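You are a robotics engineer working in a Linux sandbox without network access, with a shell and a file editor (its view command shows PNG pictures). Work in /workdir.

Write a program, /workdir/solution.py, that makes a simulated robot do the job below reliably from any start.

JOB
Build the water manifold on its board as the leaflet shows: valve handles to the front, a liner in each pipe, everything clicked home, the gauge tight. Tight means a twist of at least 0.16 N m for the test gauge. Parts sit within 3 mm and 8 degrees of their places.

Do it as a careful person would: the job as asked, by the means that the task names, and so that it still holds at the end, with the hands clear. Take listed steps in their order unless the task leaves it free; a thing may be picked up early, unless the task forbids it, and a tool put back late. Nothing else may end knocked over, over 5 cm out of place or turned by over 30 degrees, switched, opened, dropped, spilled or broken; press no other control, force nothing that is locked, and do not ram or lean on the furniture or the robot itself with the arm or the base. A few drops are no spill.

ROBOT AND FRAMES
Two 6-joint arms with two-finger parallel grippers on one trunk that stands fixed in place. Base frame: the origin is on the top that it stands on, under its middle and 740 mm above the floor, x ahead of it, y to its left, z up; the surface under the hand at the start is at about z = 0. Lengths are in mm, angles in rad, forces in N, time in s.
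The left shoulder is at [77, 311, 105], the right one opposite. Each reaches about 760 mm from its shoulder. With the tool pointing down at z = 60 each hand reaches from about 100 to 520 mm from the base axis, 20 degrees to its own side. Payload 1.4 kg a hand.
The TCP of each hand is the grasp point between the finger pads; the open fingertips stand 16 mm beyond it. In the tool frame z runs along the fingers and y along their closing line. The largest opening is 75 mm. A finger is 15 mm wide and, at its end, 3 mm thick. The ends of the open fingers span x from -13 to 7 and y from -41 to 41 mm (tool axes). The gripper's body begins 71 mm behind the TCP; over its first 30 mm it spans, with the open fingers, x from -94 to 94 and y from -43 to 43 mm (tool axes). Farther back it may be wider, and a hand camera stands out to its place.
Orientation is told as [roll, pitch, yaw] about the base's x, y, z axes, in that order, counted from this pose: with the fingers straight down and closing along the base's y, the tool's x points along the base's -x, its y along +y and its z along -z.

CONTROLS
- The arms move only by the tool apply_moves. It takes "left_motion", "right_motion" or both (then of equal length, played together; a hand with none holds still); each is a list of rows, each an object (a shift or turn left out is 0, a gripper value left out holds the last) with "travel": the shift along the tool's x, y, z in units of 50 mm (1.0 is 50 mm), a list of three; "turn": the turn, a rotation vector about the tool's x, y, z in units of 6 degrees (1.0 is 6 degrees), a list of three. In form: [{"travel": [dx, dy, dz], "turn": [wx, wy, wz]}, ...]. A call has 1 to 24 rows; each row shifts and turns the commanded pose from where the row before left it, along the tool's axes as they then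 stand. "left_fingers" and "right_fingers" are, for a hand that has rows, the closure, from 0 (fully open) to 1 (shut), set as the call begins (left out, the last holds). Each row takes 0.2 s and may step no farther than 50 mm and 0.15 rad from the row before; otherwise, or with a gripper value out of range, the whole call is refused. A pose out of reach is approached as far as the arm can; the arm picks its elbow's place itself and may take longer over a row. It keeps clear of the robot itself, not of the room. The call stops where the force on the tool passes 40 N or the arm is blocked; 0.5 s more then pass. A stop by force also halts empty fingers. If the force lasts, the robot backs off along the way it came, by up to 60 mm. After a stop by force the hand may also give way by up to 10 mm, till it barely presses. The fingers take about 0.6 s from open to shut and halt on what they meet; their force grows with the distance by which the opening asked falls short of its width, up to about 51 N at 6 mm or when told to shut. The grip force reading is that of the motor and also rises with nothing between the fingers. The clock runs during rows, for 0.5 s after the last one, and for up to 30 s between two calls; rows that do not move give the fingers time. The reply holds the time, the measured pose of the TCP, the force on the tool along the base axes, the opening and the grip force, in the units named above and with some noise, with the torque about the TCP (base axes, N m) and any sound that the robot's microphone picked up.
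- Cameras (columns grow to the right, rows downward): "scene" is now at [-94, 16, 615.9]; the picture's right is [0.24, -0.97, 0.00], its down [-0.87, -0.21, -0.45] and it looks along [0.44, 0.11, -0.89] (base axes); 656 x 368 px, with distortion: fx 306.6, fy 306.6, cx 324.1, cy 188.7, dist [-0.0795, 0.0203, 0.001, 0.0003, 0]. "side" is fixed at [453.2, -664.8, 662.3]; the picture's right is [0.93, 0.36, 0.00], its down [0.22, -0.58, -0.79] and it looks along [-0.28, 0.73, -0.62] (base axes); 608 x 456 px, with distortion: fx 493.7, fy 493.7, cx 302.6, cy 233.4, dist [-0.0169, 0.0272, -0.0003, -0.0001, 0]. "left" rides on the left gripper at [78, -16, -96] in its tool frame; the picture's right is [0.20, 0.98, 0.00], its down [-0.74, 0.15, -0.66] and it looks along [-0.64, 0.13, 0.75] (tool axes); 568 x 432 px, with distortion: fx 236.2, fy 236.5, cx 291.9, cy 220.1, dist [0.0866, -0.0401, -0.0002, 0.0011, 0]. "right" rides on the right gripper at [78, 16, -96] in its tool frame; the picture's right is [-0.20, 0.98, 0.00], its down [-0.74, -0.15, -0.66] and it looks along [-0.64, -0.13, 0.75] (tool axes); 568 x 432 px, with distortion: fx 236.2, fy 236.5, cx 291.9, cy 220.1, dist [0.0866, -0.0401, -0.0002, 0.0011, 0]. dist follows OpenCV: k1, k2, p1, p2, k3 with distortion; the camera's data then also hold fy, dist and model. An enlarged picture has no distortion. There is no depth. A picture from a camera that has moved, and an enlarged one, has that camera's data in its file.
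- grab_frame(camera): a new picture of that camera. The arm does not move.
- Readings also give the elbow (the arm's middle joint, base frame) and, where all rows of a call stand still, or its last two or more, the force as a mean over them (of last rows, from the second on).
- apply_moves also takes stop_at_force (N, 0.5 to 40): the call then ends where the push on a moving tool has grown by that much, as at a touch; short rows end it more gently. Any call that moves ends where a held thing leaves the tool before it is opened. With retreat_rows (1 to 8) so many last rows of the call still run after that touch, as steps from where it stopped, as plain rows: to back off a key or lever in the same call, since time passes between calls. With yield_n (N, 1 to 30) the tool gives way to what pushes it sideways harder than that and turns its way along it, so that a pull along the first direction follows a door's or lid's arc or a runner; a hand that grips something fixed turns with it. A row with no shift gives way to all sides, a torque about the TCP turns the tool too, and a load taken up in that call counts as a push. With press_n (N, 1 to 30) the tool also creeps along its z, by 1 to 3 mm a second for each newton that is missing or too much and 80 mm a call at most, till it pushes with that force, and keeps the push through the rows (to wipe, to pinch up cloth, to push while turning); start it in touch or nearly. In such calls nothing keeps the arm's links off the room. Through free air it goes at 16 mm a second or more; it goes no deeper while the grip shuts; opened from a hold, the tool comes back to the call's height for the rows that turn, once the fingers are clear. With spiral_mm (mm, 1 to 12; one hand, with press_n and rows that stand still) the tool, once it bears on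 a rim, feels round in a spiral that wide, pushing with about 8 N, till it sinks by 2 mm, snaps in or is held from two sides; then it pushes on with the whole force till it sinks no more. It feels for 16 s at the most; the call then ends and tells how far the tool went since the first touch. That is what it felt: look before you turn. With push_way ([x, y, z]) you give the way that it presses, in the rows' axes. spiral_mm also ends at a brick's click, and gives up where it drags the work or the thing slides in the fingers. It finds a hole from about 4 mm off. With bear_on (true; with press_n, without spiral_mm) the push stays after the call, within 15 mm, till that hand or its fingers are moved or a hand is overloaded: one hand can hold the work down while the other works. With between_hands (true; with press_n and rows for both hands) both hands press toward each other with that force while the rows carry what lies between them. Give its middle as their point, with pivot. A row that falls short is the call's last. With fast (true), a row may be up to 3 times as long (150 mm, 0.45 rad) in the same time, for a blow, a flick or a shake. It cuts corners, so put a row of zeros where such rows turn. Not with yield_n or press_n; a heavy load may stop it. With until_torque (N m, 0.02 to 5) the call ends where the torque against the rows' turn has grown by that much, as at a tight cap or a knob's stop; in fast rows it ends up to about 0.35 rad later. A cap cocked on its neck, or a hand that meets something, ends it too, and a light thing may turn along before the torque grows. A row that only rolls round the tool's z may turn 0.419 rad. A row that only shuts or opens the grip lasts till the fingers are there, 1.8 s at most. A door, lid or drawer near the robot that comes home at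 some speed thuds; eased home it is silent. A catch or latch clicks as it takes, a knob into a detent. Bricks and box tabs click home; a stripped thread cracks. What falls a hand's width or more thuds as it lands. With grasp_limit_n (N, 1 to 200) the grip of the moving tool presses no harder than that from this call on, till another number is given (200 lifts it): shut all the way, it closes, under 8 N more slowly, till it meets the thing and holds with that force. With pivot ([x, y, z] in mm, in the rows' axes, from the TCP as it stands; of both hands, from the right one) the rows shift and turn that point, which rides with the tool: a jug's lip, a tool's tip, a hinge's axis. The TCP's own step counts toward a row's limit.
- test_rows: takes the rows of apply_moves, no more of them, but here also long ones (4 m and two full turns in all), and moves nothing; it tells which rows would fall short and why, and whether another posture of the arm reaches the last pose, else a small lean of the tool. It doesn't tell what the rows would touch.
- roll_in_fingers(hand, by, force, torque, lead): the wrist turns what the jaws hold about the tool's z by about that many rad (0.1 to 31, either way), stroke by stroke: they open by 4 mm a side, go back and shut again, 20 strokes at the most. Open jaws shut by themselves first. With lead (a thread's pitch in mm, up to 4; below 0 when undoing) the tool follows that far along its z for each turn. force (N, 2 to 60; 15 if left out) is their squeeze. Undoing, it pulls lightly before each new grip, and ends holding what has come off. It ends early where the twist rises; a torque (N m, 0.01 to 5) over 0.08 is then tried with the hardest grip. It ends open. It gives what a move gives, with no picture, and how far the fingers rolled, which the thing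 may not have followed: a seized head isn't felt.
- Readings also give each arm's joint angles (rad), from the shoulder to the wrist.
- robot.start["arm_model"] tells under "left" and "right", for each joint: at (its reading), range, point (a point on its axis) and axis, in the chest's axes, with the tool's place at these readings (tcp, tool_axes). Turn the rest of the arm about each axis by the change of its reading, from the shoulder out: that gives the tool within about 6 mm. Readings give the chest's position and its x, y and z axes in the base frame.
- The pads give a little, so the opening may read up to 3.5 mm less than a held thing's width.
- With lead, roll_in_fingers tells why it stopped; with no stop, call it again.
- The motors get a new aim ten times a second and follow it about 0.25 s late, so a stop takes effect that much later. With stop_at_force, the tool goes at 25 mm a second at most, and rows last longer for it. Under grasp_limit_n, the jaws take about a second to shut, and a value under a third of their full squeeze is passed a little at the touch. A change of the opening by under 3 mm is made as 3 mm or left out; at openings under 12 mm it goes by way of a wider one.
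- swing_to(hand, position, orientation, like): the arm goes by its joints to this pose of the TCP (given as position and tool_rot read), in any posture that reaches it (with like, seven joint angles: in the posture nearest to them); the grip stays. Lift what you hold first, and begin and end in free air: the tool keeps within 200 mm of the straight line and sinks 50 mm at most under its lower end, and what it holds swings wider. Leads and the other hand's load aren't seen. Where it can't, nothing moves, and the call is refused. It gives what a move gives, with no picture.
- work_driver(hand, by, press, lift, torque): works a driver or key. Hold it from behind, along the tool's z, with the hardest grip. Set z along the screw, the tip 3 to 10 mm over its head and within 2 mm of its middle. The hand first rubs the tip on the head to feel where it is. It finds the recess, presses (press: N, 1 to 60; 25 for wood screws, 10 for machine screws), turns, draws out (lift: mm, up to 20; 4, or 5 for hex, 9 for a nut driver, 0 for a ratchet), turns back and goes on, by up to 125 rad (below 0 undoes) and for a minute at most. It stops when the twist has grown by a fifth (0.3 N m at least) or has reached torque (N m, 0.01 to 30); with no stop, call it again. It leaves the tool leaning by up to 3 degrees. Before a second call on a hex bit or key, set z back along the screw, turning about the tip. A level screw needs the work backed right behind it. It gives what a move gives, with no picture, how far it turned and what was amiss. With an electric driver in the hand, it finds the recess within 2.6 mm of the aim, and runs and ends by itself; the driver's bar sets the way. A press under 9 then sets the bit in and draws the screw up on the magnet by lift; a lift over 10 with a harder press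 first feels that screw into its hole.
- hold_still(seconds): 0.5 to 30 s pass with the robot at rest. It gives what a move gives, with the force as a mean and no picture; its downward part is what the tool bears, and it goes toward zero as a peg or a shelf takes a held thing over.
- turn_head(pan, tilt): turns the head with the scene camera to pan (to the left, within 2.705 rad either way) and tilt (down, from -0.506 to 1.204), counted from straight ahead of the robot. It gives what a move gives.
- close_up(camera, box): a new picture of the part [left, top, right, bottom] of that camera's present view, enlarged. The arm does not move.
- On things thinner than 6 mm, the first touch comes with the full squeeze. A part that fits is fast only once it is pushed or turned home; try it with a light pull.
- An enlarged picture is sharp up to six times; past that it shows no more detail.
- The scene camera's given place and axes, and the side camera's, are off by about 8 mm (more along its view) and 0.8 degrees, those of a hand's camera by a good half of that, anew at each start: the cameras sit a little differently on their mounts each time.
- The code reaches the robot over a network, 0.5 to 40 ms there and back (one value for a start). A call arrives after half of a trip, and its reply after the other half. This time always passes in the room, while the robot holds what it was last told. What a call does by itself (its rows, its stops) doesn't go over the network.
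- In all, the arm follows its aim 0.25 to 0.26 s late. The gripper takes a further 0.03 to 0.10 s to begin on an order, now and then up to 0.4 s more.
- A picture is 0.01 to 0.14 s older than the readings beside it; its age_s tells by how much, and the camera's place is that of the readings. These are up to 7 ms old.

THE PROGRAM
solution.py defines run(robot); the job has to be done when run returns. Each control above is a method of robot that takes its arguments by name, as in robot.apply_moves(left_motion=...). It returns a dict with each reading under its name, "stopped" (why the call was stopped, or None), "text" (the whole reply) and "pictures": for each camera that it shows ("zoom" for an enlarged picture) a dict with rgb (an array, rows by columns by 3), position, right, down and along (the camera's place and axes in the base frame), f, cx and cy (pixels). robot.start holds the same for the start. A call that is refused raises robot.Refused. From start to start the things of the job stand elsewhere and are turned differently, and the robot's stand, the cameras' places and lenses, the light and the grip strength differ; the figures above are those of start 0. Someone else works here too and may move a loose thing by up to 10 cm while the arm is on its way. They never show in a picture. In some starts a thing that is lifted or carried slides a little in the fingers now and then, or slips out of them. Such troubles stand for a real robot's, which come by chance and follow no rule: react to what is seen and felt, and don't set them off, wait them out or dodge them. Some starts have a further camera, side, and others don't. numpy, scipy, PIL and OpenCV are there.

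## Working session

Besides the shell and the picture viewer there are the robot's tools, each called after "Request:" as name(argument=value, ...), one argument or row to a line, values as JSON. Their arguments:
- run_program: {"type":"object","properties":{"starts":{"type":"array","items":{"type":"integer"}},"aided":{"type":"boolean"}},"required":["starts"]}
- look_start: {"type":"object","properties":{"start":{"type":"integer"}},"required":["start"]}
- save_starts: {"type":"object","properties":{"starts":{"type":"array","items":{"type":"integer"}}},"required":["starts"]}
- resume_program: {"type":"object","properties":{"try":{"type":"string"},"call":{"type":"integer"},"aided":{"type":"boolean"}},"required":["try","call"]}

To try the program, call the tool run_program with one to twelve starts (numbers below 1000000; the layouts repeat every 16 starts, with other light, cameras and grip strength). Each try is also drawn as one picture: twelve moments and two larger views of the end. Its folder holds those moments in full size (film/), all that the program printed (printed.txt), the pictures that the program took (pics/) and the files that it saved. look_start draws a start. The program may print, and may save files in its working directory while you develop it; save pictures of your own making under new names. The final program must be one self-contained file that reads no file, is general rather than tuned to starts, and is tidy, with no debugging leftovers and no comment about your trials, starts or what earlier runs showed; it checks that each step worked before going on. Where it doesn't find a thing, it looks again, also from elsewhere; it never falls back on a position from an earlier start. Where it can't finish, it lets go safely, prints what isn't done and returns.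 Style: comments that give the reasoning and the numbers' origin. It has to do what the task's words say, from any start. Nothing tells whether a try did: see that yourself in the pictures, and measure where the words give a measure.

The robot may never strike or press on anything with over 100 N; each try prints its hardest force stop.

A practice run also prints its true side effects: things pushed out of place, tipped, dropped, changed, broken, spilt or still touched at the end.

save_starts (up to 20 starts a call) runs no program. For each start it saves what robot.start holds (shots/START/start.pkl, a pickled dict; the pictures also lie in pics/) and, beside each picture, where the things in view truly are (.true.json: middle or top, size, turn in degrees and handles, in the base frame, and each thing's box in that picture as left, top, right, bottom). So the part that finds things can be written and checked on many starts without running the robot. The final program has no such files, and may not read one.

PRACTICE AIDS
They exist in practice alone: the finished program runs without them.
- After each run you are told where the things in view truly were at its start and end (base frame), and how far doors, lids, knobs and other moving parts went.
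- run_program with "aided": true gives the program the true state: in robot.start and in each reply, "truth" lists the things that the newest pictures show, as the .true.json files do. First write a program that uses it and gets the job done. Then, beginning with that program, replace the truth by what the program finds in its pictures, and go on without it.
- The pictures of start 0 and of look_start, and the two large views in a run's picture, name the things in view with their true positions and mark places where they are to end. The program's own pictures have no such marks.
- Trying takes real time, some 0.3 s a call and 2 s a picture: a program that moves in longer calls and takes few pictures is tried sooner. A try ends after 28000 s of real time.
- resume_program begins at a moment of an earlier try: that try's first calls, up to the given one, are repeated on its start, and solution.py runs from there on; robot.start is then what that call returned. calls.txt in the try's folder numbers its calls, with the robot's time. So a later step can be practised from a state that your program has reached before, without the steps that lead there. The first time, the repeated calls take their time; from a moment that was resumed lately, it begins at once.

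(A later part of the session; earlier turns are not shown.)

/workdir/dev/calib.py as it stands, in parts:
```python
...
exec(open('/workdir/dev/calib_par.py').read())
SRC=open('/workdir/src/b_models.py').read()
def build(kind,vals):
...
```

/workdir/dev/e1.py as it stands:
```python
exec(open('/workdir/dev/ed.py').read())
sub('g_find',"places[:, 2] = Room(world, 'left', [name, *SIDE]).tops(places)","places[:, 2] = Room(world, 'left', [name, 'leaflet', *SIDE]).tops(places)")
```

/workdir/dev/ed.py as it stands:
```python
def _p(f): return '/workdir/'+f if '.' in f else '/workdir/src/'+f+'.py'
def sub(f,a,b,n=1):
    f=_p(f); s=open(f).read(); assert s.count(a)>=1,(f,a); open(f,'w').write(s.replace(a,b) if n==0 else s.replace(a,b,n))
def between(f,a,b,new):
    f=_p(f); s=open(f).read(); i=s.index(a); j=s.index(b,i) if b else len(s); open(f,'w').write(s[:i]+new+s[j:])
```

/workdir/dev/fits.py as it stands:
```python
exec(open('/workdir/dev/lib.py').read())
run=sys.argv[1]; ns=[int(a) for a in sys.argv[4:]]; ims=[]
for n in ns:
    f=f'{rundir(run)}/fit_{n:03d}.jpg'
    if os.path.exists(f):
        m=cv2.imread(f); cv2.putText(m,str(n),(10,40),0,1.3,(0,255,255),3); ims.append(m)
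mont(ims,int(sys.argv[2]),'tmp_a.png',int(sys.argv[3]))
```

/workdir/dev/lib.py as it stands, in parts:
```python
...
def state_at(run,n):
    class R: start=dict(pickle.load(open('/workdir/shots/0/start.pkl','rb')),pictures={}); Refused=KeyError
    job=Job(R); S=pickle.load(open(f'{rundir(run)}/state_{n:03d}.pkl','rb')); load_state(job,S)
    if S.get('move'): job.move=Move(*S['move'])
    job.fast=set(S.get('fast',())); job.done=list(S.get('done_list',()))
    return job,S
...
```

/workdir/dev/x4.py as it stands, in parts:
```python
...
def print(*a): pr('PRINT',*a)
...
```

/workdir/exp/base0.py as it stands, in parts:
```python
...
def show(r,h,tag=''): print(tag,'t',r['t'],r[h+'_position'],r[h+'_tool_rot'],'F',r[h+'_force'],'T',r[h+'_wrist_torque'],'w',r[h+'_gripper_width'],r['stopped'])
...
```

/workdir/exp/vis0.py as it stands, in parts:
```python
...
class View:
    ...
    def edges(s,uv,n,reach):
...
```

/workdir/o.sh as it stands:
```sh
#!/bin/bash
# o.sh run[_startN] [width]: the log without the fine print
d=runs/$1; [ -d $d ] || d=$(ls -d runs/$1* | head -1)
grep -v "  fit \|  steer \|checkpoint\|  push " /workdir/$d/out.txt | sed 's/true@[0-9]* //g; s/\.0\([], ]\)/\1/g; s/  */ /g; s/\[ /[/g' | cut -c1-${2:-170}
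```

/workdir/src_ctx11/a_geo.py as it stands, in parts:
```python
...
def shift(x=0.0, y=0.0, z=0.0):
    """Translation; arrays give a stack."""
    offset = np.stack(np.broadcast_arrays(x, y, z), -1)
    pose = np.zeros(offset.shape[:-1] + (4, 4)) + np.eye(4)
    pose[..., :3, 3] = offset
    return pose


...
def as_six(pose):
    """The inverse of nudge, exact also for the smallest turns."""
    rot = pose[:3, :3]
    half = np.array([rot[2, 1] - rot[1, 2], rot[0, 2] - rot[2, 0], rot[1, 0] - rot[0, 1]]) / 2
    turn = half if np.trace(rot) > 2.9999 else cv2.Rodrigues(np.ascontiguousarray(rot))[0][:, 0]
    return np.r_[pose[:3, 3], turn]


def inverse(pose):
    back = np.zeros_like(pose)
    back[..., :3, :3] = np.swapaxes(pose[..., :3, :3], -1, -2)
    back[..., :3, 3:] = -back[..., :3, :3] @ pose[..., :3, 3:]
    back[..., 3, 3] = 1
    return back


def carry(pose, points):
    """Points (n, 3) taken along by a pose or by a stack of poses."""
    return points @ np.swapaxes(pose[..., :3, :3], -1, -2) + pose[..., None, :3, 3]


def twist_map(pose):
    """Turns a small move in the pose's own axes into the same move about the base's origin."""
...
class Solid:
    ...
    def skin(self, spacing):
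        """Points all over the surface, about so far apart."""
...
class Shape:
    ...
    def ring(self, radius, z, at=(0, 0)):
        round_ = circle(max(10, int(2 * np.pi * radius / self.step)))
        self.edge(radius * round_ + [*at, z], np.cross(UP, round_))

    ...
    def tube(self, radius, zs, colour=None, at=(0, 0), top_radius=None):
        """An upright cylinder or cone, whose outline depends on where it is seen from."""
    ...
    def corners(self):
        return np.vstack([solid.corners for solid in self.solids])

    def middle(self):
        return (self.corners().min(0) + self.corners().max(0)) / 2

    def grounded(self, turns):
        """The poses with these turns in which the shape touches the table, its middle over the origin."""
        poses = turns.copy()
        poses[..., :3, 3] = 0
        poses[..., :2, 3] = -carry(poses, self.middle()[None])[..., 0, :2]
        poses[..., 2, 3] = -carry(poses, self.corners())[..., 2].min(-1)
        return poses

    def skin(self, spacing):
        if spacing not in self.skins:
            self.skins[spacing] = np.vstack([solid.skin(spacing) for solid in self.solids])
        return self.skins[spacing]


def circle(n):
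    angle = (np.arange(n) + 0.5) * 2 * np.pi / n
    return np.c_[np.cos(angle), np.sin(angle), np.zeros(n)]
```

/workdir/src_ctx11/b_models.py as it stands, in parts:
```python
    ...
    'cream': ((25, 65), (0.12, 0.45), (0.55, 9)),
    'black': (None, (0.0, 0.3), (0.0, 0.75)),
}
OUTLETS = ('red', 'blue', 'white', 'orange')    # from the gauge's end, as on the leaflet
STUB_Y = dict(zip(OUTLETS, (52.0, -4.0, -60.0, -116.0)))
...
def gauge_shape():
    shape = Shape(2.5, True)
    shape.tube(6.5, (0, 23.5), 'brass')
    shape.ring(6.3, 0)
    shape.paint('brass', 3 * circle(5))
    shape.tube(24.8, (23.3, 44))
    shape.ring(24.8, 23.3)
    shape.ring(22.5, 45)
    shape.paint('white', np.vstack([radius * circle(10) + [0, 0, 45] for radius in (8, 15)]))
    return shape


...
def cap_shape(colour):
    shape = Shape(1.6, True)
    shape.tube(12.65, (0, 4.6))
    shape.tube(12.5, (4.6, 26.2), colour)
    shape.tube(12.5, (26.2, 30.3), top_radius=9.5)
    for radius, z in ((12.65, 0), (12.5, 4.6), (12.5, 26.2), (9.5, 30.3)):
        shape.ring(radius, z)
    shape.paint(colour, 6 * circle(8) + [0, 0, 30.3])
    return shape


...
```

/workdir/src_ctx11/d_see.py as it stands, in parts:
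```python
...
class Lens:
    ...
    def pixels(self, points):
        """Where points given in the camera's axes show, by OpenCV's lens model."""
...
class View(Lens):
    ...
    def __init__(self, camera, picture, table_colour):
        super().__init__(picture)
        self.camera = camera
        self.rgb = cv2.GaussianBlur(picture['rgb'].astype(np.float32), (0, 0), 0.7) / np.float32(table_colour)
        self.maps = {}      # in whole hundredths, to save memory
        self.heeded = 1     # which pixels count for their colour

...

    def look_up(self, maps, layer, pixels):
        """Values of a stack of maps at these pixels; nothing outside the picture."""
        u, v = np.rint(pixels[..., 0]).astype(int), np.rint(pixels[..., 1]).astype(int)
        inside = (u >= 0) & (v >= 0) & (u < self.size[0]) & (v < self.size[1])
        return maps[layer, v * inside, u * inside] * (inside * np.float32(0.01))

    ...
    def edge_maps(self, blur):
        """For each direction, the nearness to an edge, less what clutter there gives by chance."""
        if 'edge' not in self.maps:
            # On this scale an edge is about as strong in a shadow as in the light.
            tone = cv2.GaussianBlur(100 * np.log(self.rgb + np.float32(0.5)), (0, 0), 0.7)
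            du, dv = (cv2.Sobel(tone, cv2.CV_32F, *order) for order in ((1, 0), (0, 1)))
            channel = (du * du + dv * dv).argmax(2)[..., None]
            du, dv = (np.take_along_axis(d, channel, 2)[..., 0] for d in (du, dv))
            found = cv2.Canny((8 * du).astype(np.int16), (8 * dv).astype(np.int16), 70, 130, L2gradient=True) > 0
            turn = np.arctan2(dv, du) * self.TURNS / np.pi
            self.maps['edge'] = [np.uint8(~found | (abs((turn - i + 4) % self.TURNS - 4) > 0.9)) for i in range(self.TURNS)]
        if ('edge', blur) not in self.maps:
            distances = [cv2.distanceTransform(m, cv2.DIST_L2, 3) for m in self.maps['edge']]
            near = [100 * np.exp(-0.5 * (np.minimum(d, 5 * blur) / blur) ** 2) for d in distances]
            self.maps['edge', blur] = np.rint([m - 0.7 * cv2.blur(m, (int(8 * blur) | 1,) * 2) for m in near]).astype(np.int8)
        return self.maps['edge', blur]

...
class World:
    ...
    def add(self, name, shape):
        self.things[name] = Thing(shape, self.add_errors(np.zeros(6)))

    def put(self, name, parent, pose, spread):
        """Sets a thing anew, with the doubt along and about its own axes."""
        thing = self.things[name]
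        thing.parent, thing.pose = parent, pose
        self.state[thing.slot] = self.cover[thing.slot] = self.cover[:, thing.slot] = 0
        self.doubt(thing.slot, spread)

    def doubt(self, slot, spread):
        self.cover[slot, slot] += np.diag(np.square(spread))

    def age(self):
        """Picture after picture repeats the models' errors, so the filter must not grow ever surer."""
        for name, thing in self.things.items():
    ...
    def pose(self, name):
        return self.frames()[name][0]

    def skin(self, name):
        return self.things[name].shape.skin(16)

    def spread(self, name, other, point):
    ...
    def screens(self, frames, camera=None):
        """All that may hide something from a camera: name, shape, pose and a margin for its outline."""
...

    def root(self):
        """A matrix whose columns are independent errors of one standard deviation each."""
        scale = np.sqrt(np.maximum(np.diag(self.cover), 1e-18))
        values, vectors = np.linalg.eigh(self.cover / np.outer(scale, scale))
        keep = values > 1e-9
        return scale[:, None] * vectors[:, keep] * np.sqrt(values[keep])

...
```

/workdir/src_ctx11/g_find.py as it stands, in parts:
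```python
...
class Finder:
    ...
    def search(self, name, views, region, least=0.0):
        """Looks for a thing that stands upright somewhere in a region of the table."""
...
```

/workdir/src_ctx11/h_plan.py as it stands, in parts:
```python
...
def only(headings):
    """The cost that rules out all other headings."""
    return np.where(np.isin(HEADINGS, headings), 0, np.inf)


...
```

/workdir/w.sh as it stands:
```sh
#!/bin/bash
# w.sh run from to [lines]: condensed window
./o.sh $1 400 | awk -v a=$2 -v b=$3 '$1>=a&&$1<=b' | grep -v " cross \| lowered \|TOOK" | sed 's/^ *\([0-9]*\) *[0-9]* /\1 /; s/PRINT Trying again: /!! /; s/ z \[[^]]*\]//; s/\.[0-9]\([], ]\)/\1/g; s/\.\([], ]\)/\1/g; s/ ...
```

```bash
cd /workdir && export OMP_NUM_THREADS=1; f(){ for n in ${@:2}; do grep "^ *$n " runs/042_start35/out.txt | grep "fit.*$1" | sed "s/^ *\([0-9]*\) *[0-9]* *fit [a-z]* strain \([0-9.]*\).*$1 \([0-9/]*\).*/\3@\2/" | head -14 | tr '\n' ' ' | sed "s/^/$n: /"; echo; done; }; ls runs/042_start35 | grep "fit_\(5[1-3]\|58\|14[56]\)[0-9].jpg" | tr '\n' ' '; echo; f gauge 516 517 529 530 535 536 580 581; f "white liner" 1457 1458 1459 1460; python3 dev/fits.py 042_start35 3 440 516 517 529 530 580 581 1457 1458 1459
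```

```text
fit_1458.jpg fit_1463.jpg fit_1464.jpg fit_1465.jpg fit_516.jpg fit_520.jpg fit_521.jpg fit_522.jpg fit_523.jpg fit_529.jpg fit_530.jpg fit_536.jpg fit_580.jpg fit_581.jpg fit_583.jpg fit_587.jpg fit_588.jpg fit_589.jpg 
516: 95/56/85@2.6 95/54/78@2.2 90/69/85@1.0 100/38/82@3.5 100/38/60@1.2 81/34/88@2.0 100/33/65@2.0 92/34/35@1.3 90/39/14@2.6 19/38/50@2.6 
517: 90/49/75@1.3 100/30/90@1.7 
529: 72/20/81@2.0 73/24/81@1.2 80/43/89@1.5 19/72/50@1.4 92/31/47@2.9 49/30/2@1.9 60/20/12@2.4 91/69/58@0.4 51/51/13@1.8 49/24/75@2.5 82/50/90@1.7 41/59/50@2.3 63/35/20@5.8 19/23/50@1.7 
530: 91/65/66@0.7 71/37/65@4.0 55/18/89@2.4 51/21/88@0.8 50/25/21@4.7 

536: 63/36/91@3.1 59/30/87@3.2 92/46/91@1.8 78/44/95@2.7 92/43/65@1.0 64/52/95@2.9 63/36/95@1.5 62/53/88@4.3 81/39/96@3.9 75/38/94@2.8 72/58/91@2.6 92/41/90@2.0 50/40/46@2.9 83/34/2@0.9 
580: 95/58/84@3.2 96/55/78@1.8 92/70/86@1.1 100/30/84@2.1 100/30/68@2.4 
581: 93/64/78@0.5 

1458: 73/21/27@1.3 73/21/25@0.2 73/20/27@0.2 73/22/25@0.3 72/79/77@1.3 36/58/15@2.7 10/89/50@1.7 13/92/50@1.9 52/49/50@1.6 18/82/73@2.6 10/89/50@0.5 91/47/65@0.7 63/37/36@4.2 
1459: 64/93/89@1.4 66/57/47@2.6 56/41/83@1.7 54/37/57@2.4 74/32/85@2.3 51/18/41@1.5 96/38/93@1.4 100/41/83@1.8 54/39/50@2.0 63/28/20@4.0 
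```

View /workdir/tmp_a.png

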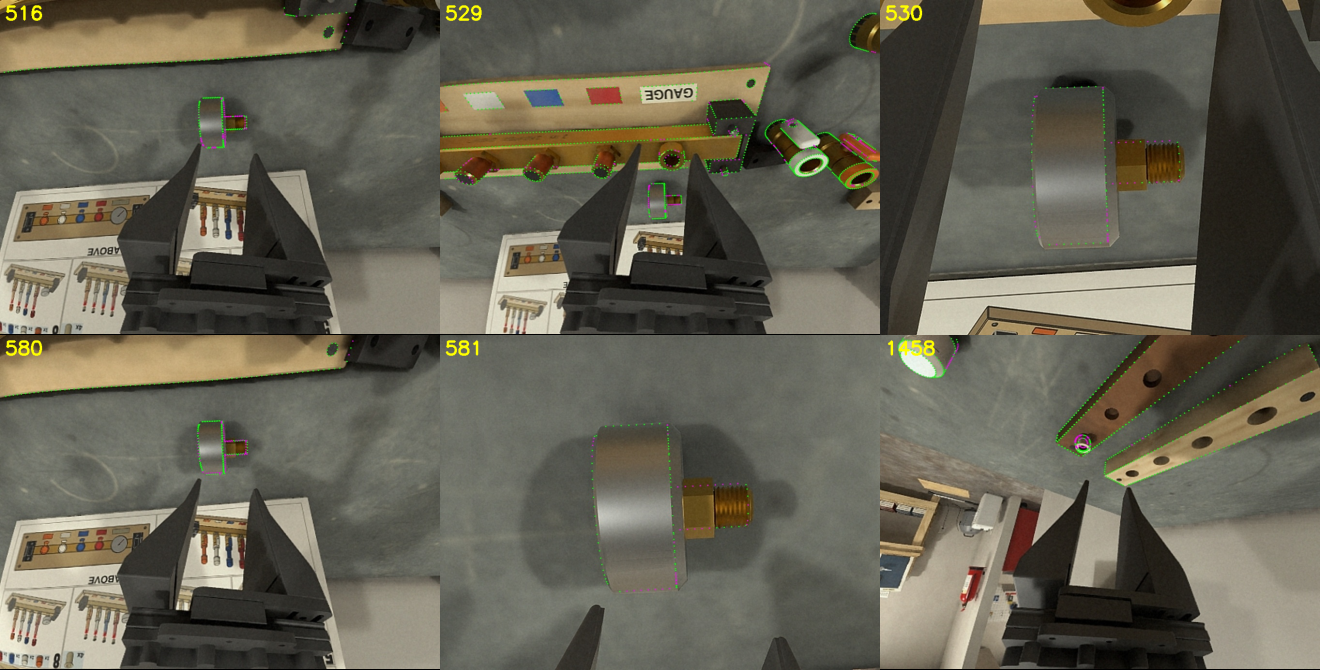

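```bash
cd /workdir && cat > dev/t61.py <<'EOF'
import re,glob,numpy as np,collections
R=collections.defaultdict(lambda:([],[]))
for d in glob.glob('/workdir/runs/04[12]_*')+glob.glob('/workdir/runs/03[5-7]_*'):
    try: L=open(d+'/out.txt').read().split('\n')
    except: continue
    calls={int(l.split()[0]):l.split()[-1] for l in open(d+'/calls.txt') if l[0].isdigit()}
    fits=collections.defaultdict(list)
    for l in L:
        m=re.match(r' *(\d+) +\d+ +fit (left|right) strain ([\d.]+) (.*)',l)
        if m and ';' not in m[4] and m[4].strip():
            nm,v=m[4].rsplit(' ',1); s,e,c=map(int,v.split('/')); fits[int(m[1]),nm].append((e+.5*c+.6*s-2*float(m[3]),s,e,c))
        m=re.match(r' *(\d+) +\d+ plan (.*?) (left|right) .*true@(\d+) \[(.*?)\] yaw (\S+) tilt (\S+) .*est \[(.*?)\]',l)
        if m and calls.get(int(m[1]))=='close_up' and len(fits[int(m[1]),m[2]])>1:
            t=np.array(eval(m[5])); e=np.array(m[8].split(),float); b=max(fits[int(m[1]),m[2]])
            R[m[2].split()[-1]][int(np.linalg.norm(t-e)>12)].append('%d/%d/%d'%b[1:])
for k,(a,b) in R.items(): print(k,'TRUE',' '.join(sorted(a,key=lambda s:int(s.split('/')[1]))[:16]),len(a)); print('   FALSE',' '.join(sorted(b,key=lambda s:-int(s.split('/')[1]))[:12]),len(b))
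EOF
python3 dev/t61.py; ls runs | tail -22 | tr '\n' ' '; ls -la runs/037*/log.pkl runs/041*/log.pkl runs/03[56]*/log.pkl 2>/dev/null | awk '{print $5,$9}'
```

```text
clamp TRUE 65/87/91 62/87/95 100/88/98 76/91/88 100/94/98 100/97/98 6
   FALSE 96/98/98 96/97/98 77/97/96 100/96/98 90/96/98 100/89/97 100/77/67 100/77/98 62/72/89 100/68/98 100/65/81 99/59/97 19
gauge TRUE 92/52/84 100/52/95 94/56/85 92/57/86 92/63/79 92/63/86 91/65/66 93/67/80 100/74/88 70/81/72 10
   FALSE 66/63/90 88/52/94 96/47/96 90/45/95 87/45/94 99/45/96 6
pipe TRUE 82/83/74 100/89/91 100/91/88 98/93/76 81/94/97 85/95/79 97/97/79 7
   FALSE  0
liner TRUE 99/54/94 100/84/93 96/87/94 100/89/96 100/90/81 100/90/71 100/90/94 100/90/94 100/91/78 100/91/88 100/92/95 97/92/95 100/92/94 96/93/94 100/93/92 15
   FALSE 70/72/94 64/70/94 92/63/94 64/62/95 64/59/88 93/56/94 100/53/95 96/52/94 100/47/94 91/45/96 100/39/94 11
valve TRUE 100/64/52 100/65/48 100/66/53 100/68/50 97/68/77 100/69/55 100/77/94 100/77/93 98/78/86 100/79/67 95/79/78 100/79/93 100/80/91 100/80/92 100/80/71 99/80/91 30
   FALSE 29/92/93 1
034_start1 034_start14 034_start2 034_start9 035_start9 036_start9 037_start25 037_start27 037_start28 037_start29 037_start30 037_start31 038_start15 039_start25 039_start28 039_start29 039_start31 040_start15 041_start29 042_start32 042_start35 043_start100 1056242 runs/035_start9/log.pkl
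1060827 runs/036_start9/log.pkl
5021905 runs/037_start25/log.pkl
4012095 runs/037_start27/log.pkl
4331906 runs/037_start28/log.pkl
4341352 runs/037_start29/log.pkl
4072981 runs/037_start30/log.pkl
3842744 runs/037_start31/log.pkl
7490466 runs/041_start29/log.pkl
```

```bash
cd /workdir && cat > dev/t62.py <<'EOF'
import re,glob,numpy as np
n=0
for d in sorted(glob.glob('/workdir/runs/0[1-4]*')):
    try: L=open(d+'/out.txt').read().split('\n')
    except: continue
    picked=set(); first={}; slips=[]
    for l in L:
        m=re.match(r' *(\d+) +\d+ picked (.*?) width',l)
        if m: picked.add(m[2])
        m=re.search(r'the (.*?) slipped',l)
        if m and '042' not in d: slips.append(m[1])
        m=re.match(r' *(\d+) +\d+ plan (.*?) (left|right) .*est \[(.*?)\]',l)
        if m and m[2] not in picked:
            e=np.array(m[4].split(),float); first.setdefault(m[2],e)
            if np.linalg.norm(e-first[m[2]])>18: print(d[14:],m[1],m[2],first[m[2]],e); first[m[2]]=e
    if len(picked)>8 or slips: print('  ',d[14:],len(picked),slips,end=';')
EOF
python3 dev/t62.py
```

```text
   031_start1 3 ['gauge'];   034_start1 20 [];   034_start2 16 [];   039_start25 20 [];   039_start28 20 [];039_start29 298 white valve [371.4 342.3  32.9] [376.4 245.7  16.8]
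   039_start29 7 ['white valve'];   039_start31 20 ['orange valve'];041_start29 289 white valve [370.9 342.   33. ] [381.2 250.7  11.9]
042_start32 59 first clamp [384.4 428.1   8.5] [472.6 419.9   9. ]
042_start32 268 red valve [264.8 376.8  32.9] [285.3 420.6   8.2]
   042_start32 16 [];042_start35 491 gauge [383.7 566.9  30.1] [297.8 538.8  23.5]
   042_start35 20 [];
```

```bash
cd /workdir && ./w.sh 042_start32 45 72 10 135; echo; ./w.sh 042_start35 470 515 12 140; ls runs/042_start35 | grep "fit_\(4[89]\|50\)[0-9].jpg" | tr '\n' ' '; grep -h "gauge" runs/042_start35/out.txt | grep "plan" | head -3 | cut -c1-200
```

```text
48 HOME bar off [0 0 -0 -6 -2 -0 ] [255, 145, 56] yaw -90 tilt 0 est [256 143 54]
x2 48 plan first clamp left 0.97 pitch 0 board [385, 432, 9] yaw -81 tilt 0 est [384 428 8]
54 !! the fingers did not close on the first clamp.
56 plan first clamp left 4.47 pitch 0 board [401, 497, 9] yaw -92 tilt 0 est [384 428 8]
59 plan first clamp left 23.96 pitch 130 table [478, 424, 9] yaw -83 tilt 0 est [472 419 9 ]
62 plan first clamp left 7.42 pitch 45 table [478, 424, 9] yaw -83 tilt 0 est [478 421 10]
69 picked first clamp width 23 
70 DROP first clamp from [497 346 196]

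474 HOME second clamp off [0 0 1 -3 -3 -0 ] [255, -18, 65] yaw -90 tilt 0 est [255 -17 65]
474 plan gauge left 0.34 pitch 0 bar [390, 565, 31] yaw -90 tilt 0 est [383 566 30]
476 plan gauge left 0.36 pitch 0 bar [390, 565, 31] yaw -90 tilt 0 est [383 566 30]
482 DROP gauge from [390 570 63]
485 !! the gauge slipped out of the fingers.
487 plan gauge left 0.34 pitch 0 bar [303, 538, 23] yaw -34 tilt 180 est [383 566 30]
491 plan gauge left 26.34 pitch 140 table [303, 538, 23] yaw -34 tilt 180 est [297 538 23]
494 plan gauge left 24.95 pitch 135 table [303, 538, 23] yaw -34 tilt 180 est [297 537 23]
501 picked gauge width 48 
503 sight off [0 4 41 -51 52 2] [364, 252, 66] yaw -10 tilt 92 est [360 254 65 ]
514 plan gauge left 0.05 pitch 91 table [364, 247, 25] yaw -1 tilt 90 est [360 250 25]
fit_490.jpg fit_491.jpg fit_493.jpg fit_494.jpg fit_501.jpg fit_503.jpg 474 1056 plan gauge left 0.34 pitch 0 bar true@474 [390.0, 565.0, 31.0] yaw -90.0 tilt 0 z [8.0, 53.0] est [383.7 566.9  30.1]
476 1061 plan gauge left 0.36 pitch 0 bar true@476 [390.0, 565.0, 31.0] yaw -90.0 tilt 0 z [8.0, 53.0] est [383.7 566.9  30.1]
487 1074 plan gauge left 0.34 pitch 0 bar true@487 [303.0, 538.0, 23.0] yaw -34.0 tilt 180 z [0.0, 45.0] est [383.7 566.9  30.1]
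```

```bash
cd /workdir && export OMP_NUM_THREADS=1; grep "^ *5[0-9] " runs/042_start32/out.txt | grep -v "  push" | sed 's/  */ /g; s/board [0-9/]*; //; s/bar [0-9/]*; //' | grep -v "^ *5[89] [0-9]* fit left strain [0-9.]* first clamp [0-9/]*$" | cut -c1-210; python3 - <<'EOF'
exec(open('/workdir/dev/lib.py').read())
job,S=state_at('042_start32',56); w=job.world
for n in ('first clamp','second clamp'): print(n,w.things[n].parent,as_six(w.pose(n)))
EOF
python3 dev/fits.py 042_start32 3 440 50 58 59 61 62 69; grep -l "did not close" runs/0[1-4]*/out.txt | tr '\n' ' '
```

```text
 50 85 fit left strain 1.8 gauge 92/95/97; first clamp 100/88/98; second clamp 100/91/98; white valve 38/73/70
 50 85 fit left strain 0.4 first clamp 100/88/98
 50 85 fit left strain 2.0 first clamp 100/88/98
 50 85 plan first clamp left 0.97 pitch 0 board true@50 [385.0, 432.0, 9.0] yaw -81.0 tilt 0 z [0.0, 18.0] est [384. 428.3 8.5]
 54 90 PRINT Trying again: the fingers did not close on the first clamp.
 56 94 == checkpoint first clamp backed off
 56 94 plan first clamp left 4.47 pitch 0 board true@56 [401.0, 497.0, 9.0] yaw -92.0 tilt 0 z [0.0, 18.0] est [384. 428.3 8.5]
 58 95 fit left strain 1.2 gauge 92/92/97; first clamp 100/0/1; second clamp 88/90/97; white valve 42/79/70
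 58 95 fit left strain 1.2 gauge 92/92/97; second clamp 88/90/97; white valve 42/80/70
 58 95 fit left strain 0.0 
 58 95 fit left strain 0.0 
 58 95 fit left strain 0.0 
 58 95 fit left strain 0.0 
 58 95 fit left strain 0.0 
 59 95 fit left strain 0.0 
 59 95 fit left strain 0.0 
 59 95 plan first clamp left 23.96 pitch 130 table true@59 [478.0, 424.0, 9.0] yaw -83.0 tilt 0 z [0.0, 18.0] est [472.6 419.9 9. ]
first clamp table [384.051 428.258   0.006   0.     -0.      0.151]
second clamp table [400.382 493.262  -0.014   0.     -0.     -0.034]
runs/031_start1/out.txt runs/039_start25/out.txt runs/042_start32/out.txt runs/042_start35/out.txt 
```

View /workdir/tmp_a.png

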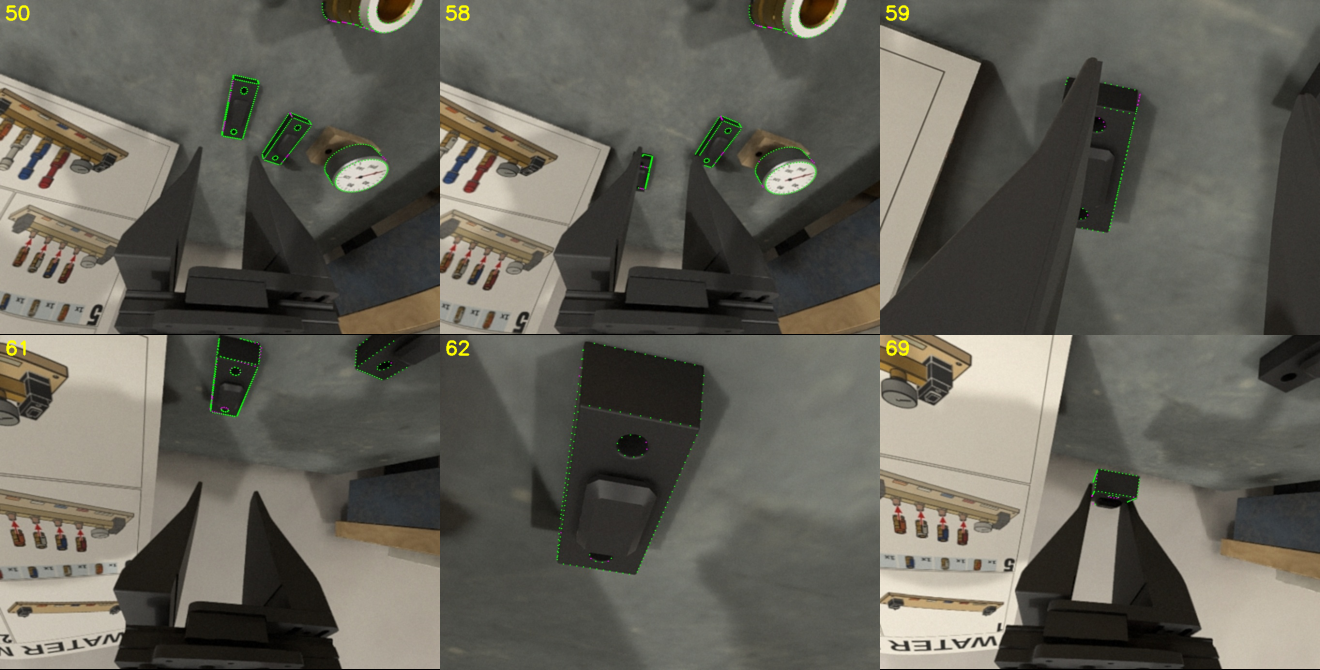

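```bash
cd /workdir && cat > dev/e20.py <<'EOF'
exec(open('/workdir/dev/ed.py').read())
# models
sub('b_models',"""    'black': (None, (0.0, 0.3), (0.0, 0.75)),
""","""    'black': (None, (0.0, 0.3), (0.0, 0.75)),
    'steel': (None, (0.0, 0.3), (0.2, 1.2)),
""")
sub('b_models',"""    shape.tube(6.5, (0, 23.5), 'brass')
    shape.ring(6.3, 0)
    shape.paint('brass', 3 * circle(5))
    shape.tube(24.8, (23.3, 44))
    shape.ring(24.8, 23.3)
    shape.ring(22.5, 45)
""","""    shape.tube(6.5, (0, 11.3), 'brass')
    shape.tube(8.3, (11.3, 20.3), 'brass')
    shape.tube(21.8, (20.3, 23.3), top_radius=24.8)
    shape.tube(24.8, (23.3, 44))
    for radius, z in ((6.3, 0), (8.3, 11.3), (21.8, 20.3), (24.8, 23.3), (22.5, 45)):
        shape.ring(radius, z)
    shape.paint('brass', 3 * circle(5))
""")
sub('b_models',"""    for radius, z in ((12.65, 0), (12.5, 4.6), (12.5, 26.2), (9.5, 30.3)):
        shape.ring(radius, z)
    shape.paint(colour, 6 * circle(8) + [0, 0, 30.3])
""","""    for radius, z in ((8.1, 0), (12.65, 0), (12.5, 4.6), (12.5, 26.2), (9.5, 30.3)):
        shape.ring(radius, z)
    # The steel band round its mouth is what tells its two ends apart.
    for paint, radius, z in (('steel', 12.65, 2.6), (colour, 11.2, 28), (colour, 6, 30.3)):
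        shape.paint(paint, radius * circle(8) + [0, 0, z])
""")
# views
between('d_see',"        self.maps = {}      # in whole","    def look_up",'''        self.maps, self.edges = {}, {}      # of colours and of edges, in whole hundredths to save memory
        self.heeded = 1                     # which pixels count for their colour

    def heeding(self, pixels):
        """This view with colours at these pixels only."""
        view = copy(self)
        view.heeded, view.maps = self.heeded * pixels, {}
        return view

    def changed_since(self, earlier):
        """This view with colours only where it differs by more than noise from an earlier, like picture."""
        change = abs(np.log((self.rgb + 0.2) / (earlier + 0.2))).max(2)
        return self.heeding(cv2.dilate(np.uint8(cv2.blur(change, (3, 3)) > 0.1), np.ones((3, 3))))

''')
s=open('/workdir/src/d_see.py').read()
s=s.replace("'edge' not in self.maps","not self.edges").replace("self.maps['edge'] =","self.edges['found'] =").replace("self.maps['edge']]","self.edges['found']]").replace("('edge', blur) not in self.maps","blur not in self.edges").replace("self.maps['edge', blur]","self.edges[blur]")
open('/workdir/src/d_see.py','w').write(s)
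sub('d_see','''    def put(self, name, parent, pose, spread):
        """Sets a thing anew, with the doubt along and about its own axes."""
        thing = self.things[name]
        thing.parent, thing.pose = parent, pose
        self.state[thing.slot] = self.cover[thing.slot] = self.cover[:, thing.slot] = 0
        self.doubt(thing.slot, spread)

    def doubt(self, slot, spread):
        self.cover[slot, slot] += np.diag(np.square(spread))
''','''    def put(self, name, parent, pose, spread):
        """Sets a thing anew, with the doubt along and about its own axes; on the table, the table's axes."""
        thing = self.things[name]
        thing.parent, thing.pose = parent, pose
        self.state[thing.slot] = self.cover[thing.slot] = self.cover[:, thing.slot] = 0
        level = inverse(pose) @ shift(*thing.shape.middle(pose))
        self.doubt(thing.slot, spread, level if parent == 'table' else np.eye(4))

    def doubt(self, slot, spread, axes=np.eye(4)):
        moves = twist_map(axes) * spread
        self.cover[slot, slot] += moves @ moves.T
''')
sub('a_geo','''    def middle(self):
        return (self.corners().min(0) + self.corners().max(0)) / 2
''','''    def middle(self, pose=np.eye(4)):
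        return carry(pose, (self.corners().min(0) + self.corners().max(0))[None] / 2)[..., 0, :]
''')
sub('a_geo',"-carry(poses, self.middle()[None])[..., 0, :2]","-self.middle(poses)[..., :2]")
sub('d_see','''    def root(self):''','''    def without(self, view, names):
        """The view with no colours where these things or arms show."""
        frames, free = self.frames(), np.ones(view.size[::-1], np.uint8)
        for name, shape, pose, _ in self.screens(frames, view.camera):
            for solid in shape.solids if name in names else ():
                points = carry(inverse(frames[view.camera + ' camera'][0]) @ pose, solid.skin(25))
                if np.any(points[:, 2] > 20):
                    cv2.fillConvexPoly(free, cv2.convexHull(np.int32(view.pixels(points[points[:, 2] > 20]))), 0)
        return view.heeding(free) if names else view

    def root(self):''')
sub('d_see','''    def skin(self, name):
        return self.things[name].shape.skin(16)
''','''    def middle(self, name):
        return self.things[name].shape.middle(self.pose(name))
''')
EOF
python3 dev/e20.py; grep -n "world.skin\|\.middle()\|def spread\|\.spread(" src/*.py | cut -c1-190; sed -n 114,148p src/a_geo.py
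```

```text
src/d_see.py:318:    def spread(self, name, other, point):
src/d_see.py:426:        centre, size = shape.middle(), np.ptp(shape.corners(), axis=0).max()
src/g_find.py:63:        middle = carry(pose, world.things[name].shape.middle()[None])
src/g_find.py:167:            middle = carry(world.pose(name), world.things[name].shape.middle()[None])[0]
src/g_find.py:182:        return view.shows(carry(inverse(camera) @ frames[name][0], self.world.skin(name))).mean()
src/g_find.py:192:                > 28 * length(carry(frames[name][0], thing.shape.middle()[None])[0] - eye))]
src/g_find.py:324:        view, place = self.rig.view(hand), carry(world.pose(name), world.things[name].shape.middle()[None])[0]
src/h_plan.py:178:        tools = shift(*carry(pose, self.world.things[name].shape.middle()[None])[0]) @ grasps(GRIPS['hump'])
src/h_plan.py:247:        places = [*self.resting_places(room, [move.hand]), shift(*carry(world.pose(name), shape.middle()[None])[0, :2])]
src/h_plan.py:254:        stands = tilts < 0.6 * np.arctan2(np.ptp(foot[:, :2], axis=0).min() / 2, shape.middle()[2])
class Solid:
    def __init__(self, corners):
        hull = ConvexHull(corners)
        self.corners = hull.points[hull.vertices]
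        self.faces = hull.points[hull.simplices]
        self.planes = np.unique(hull.equations.round(4), axis=0)
        self.centre = (self.corners.min(0) + self.corners.max(0)) / 2
        self.radius = length(self.corners - self.centre).max()

    def hides(self, eye, points, grow):
        """Which sight lines from the eye to the points pass through the solid, grown by so much."""
        rays = unit(points - eye)
        along = rays @ (self.centre - eye)
        aside = np.sum((self.centre - eye) ** 2) - along ** 2
        near = np.flatnonzero(aside < (self.radius + 2 * abs(grow)) ** 2)
        hidden = np.zeros(len(points), bool)
        if len(near):
            first = self.planes[:, :3] @ eye + self.planes[:, 3] - grow
            last = points[near] @ self.planes[:, :3].T + self.planes[:, 3] - grow
            cut = first / (first - last + 1e-9)
            enter = np.where(first > 0, np.where(last > 0, 2, cut), 0).max(1)
            leave = np.where(last > 0, cut, 1).min(1, where=first <= 0, initial=1)
            hidden[near] = enter < leave
        return hidden

    def skin(self, spacing):
        """Points all over the surface, about so far apart."""
        points = [self.corners]
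        for a, b, c in self.faces:
            n = int(length(np.array([b - a, c - a, c - b])).max() / spacing * 1.5) + 1
            i, j = np.array([(i, j) for i in range(n + 1) for j in range(n + 1 - i)]).T / n
            points.append(a + np.outer(i, b - a) + np.outer(j, c - a))
        points = np.vstack(points)
        return points[np.unique(np.floor(points / spacing), axis=0, return_index=True)[1]]
```

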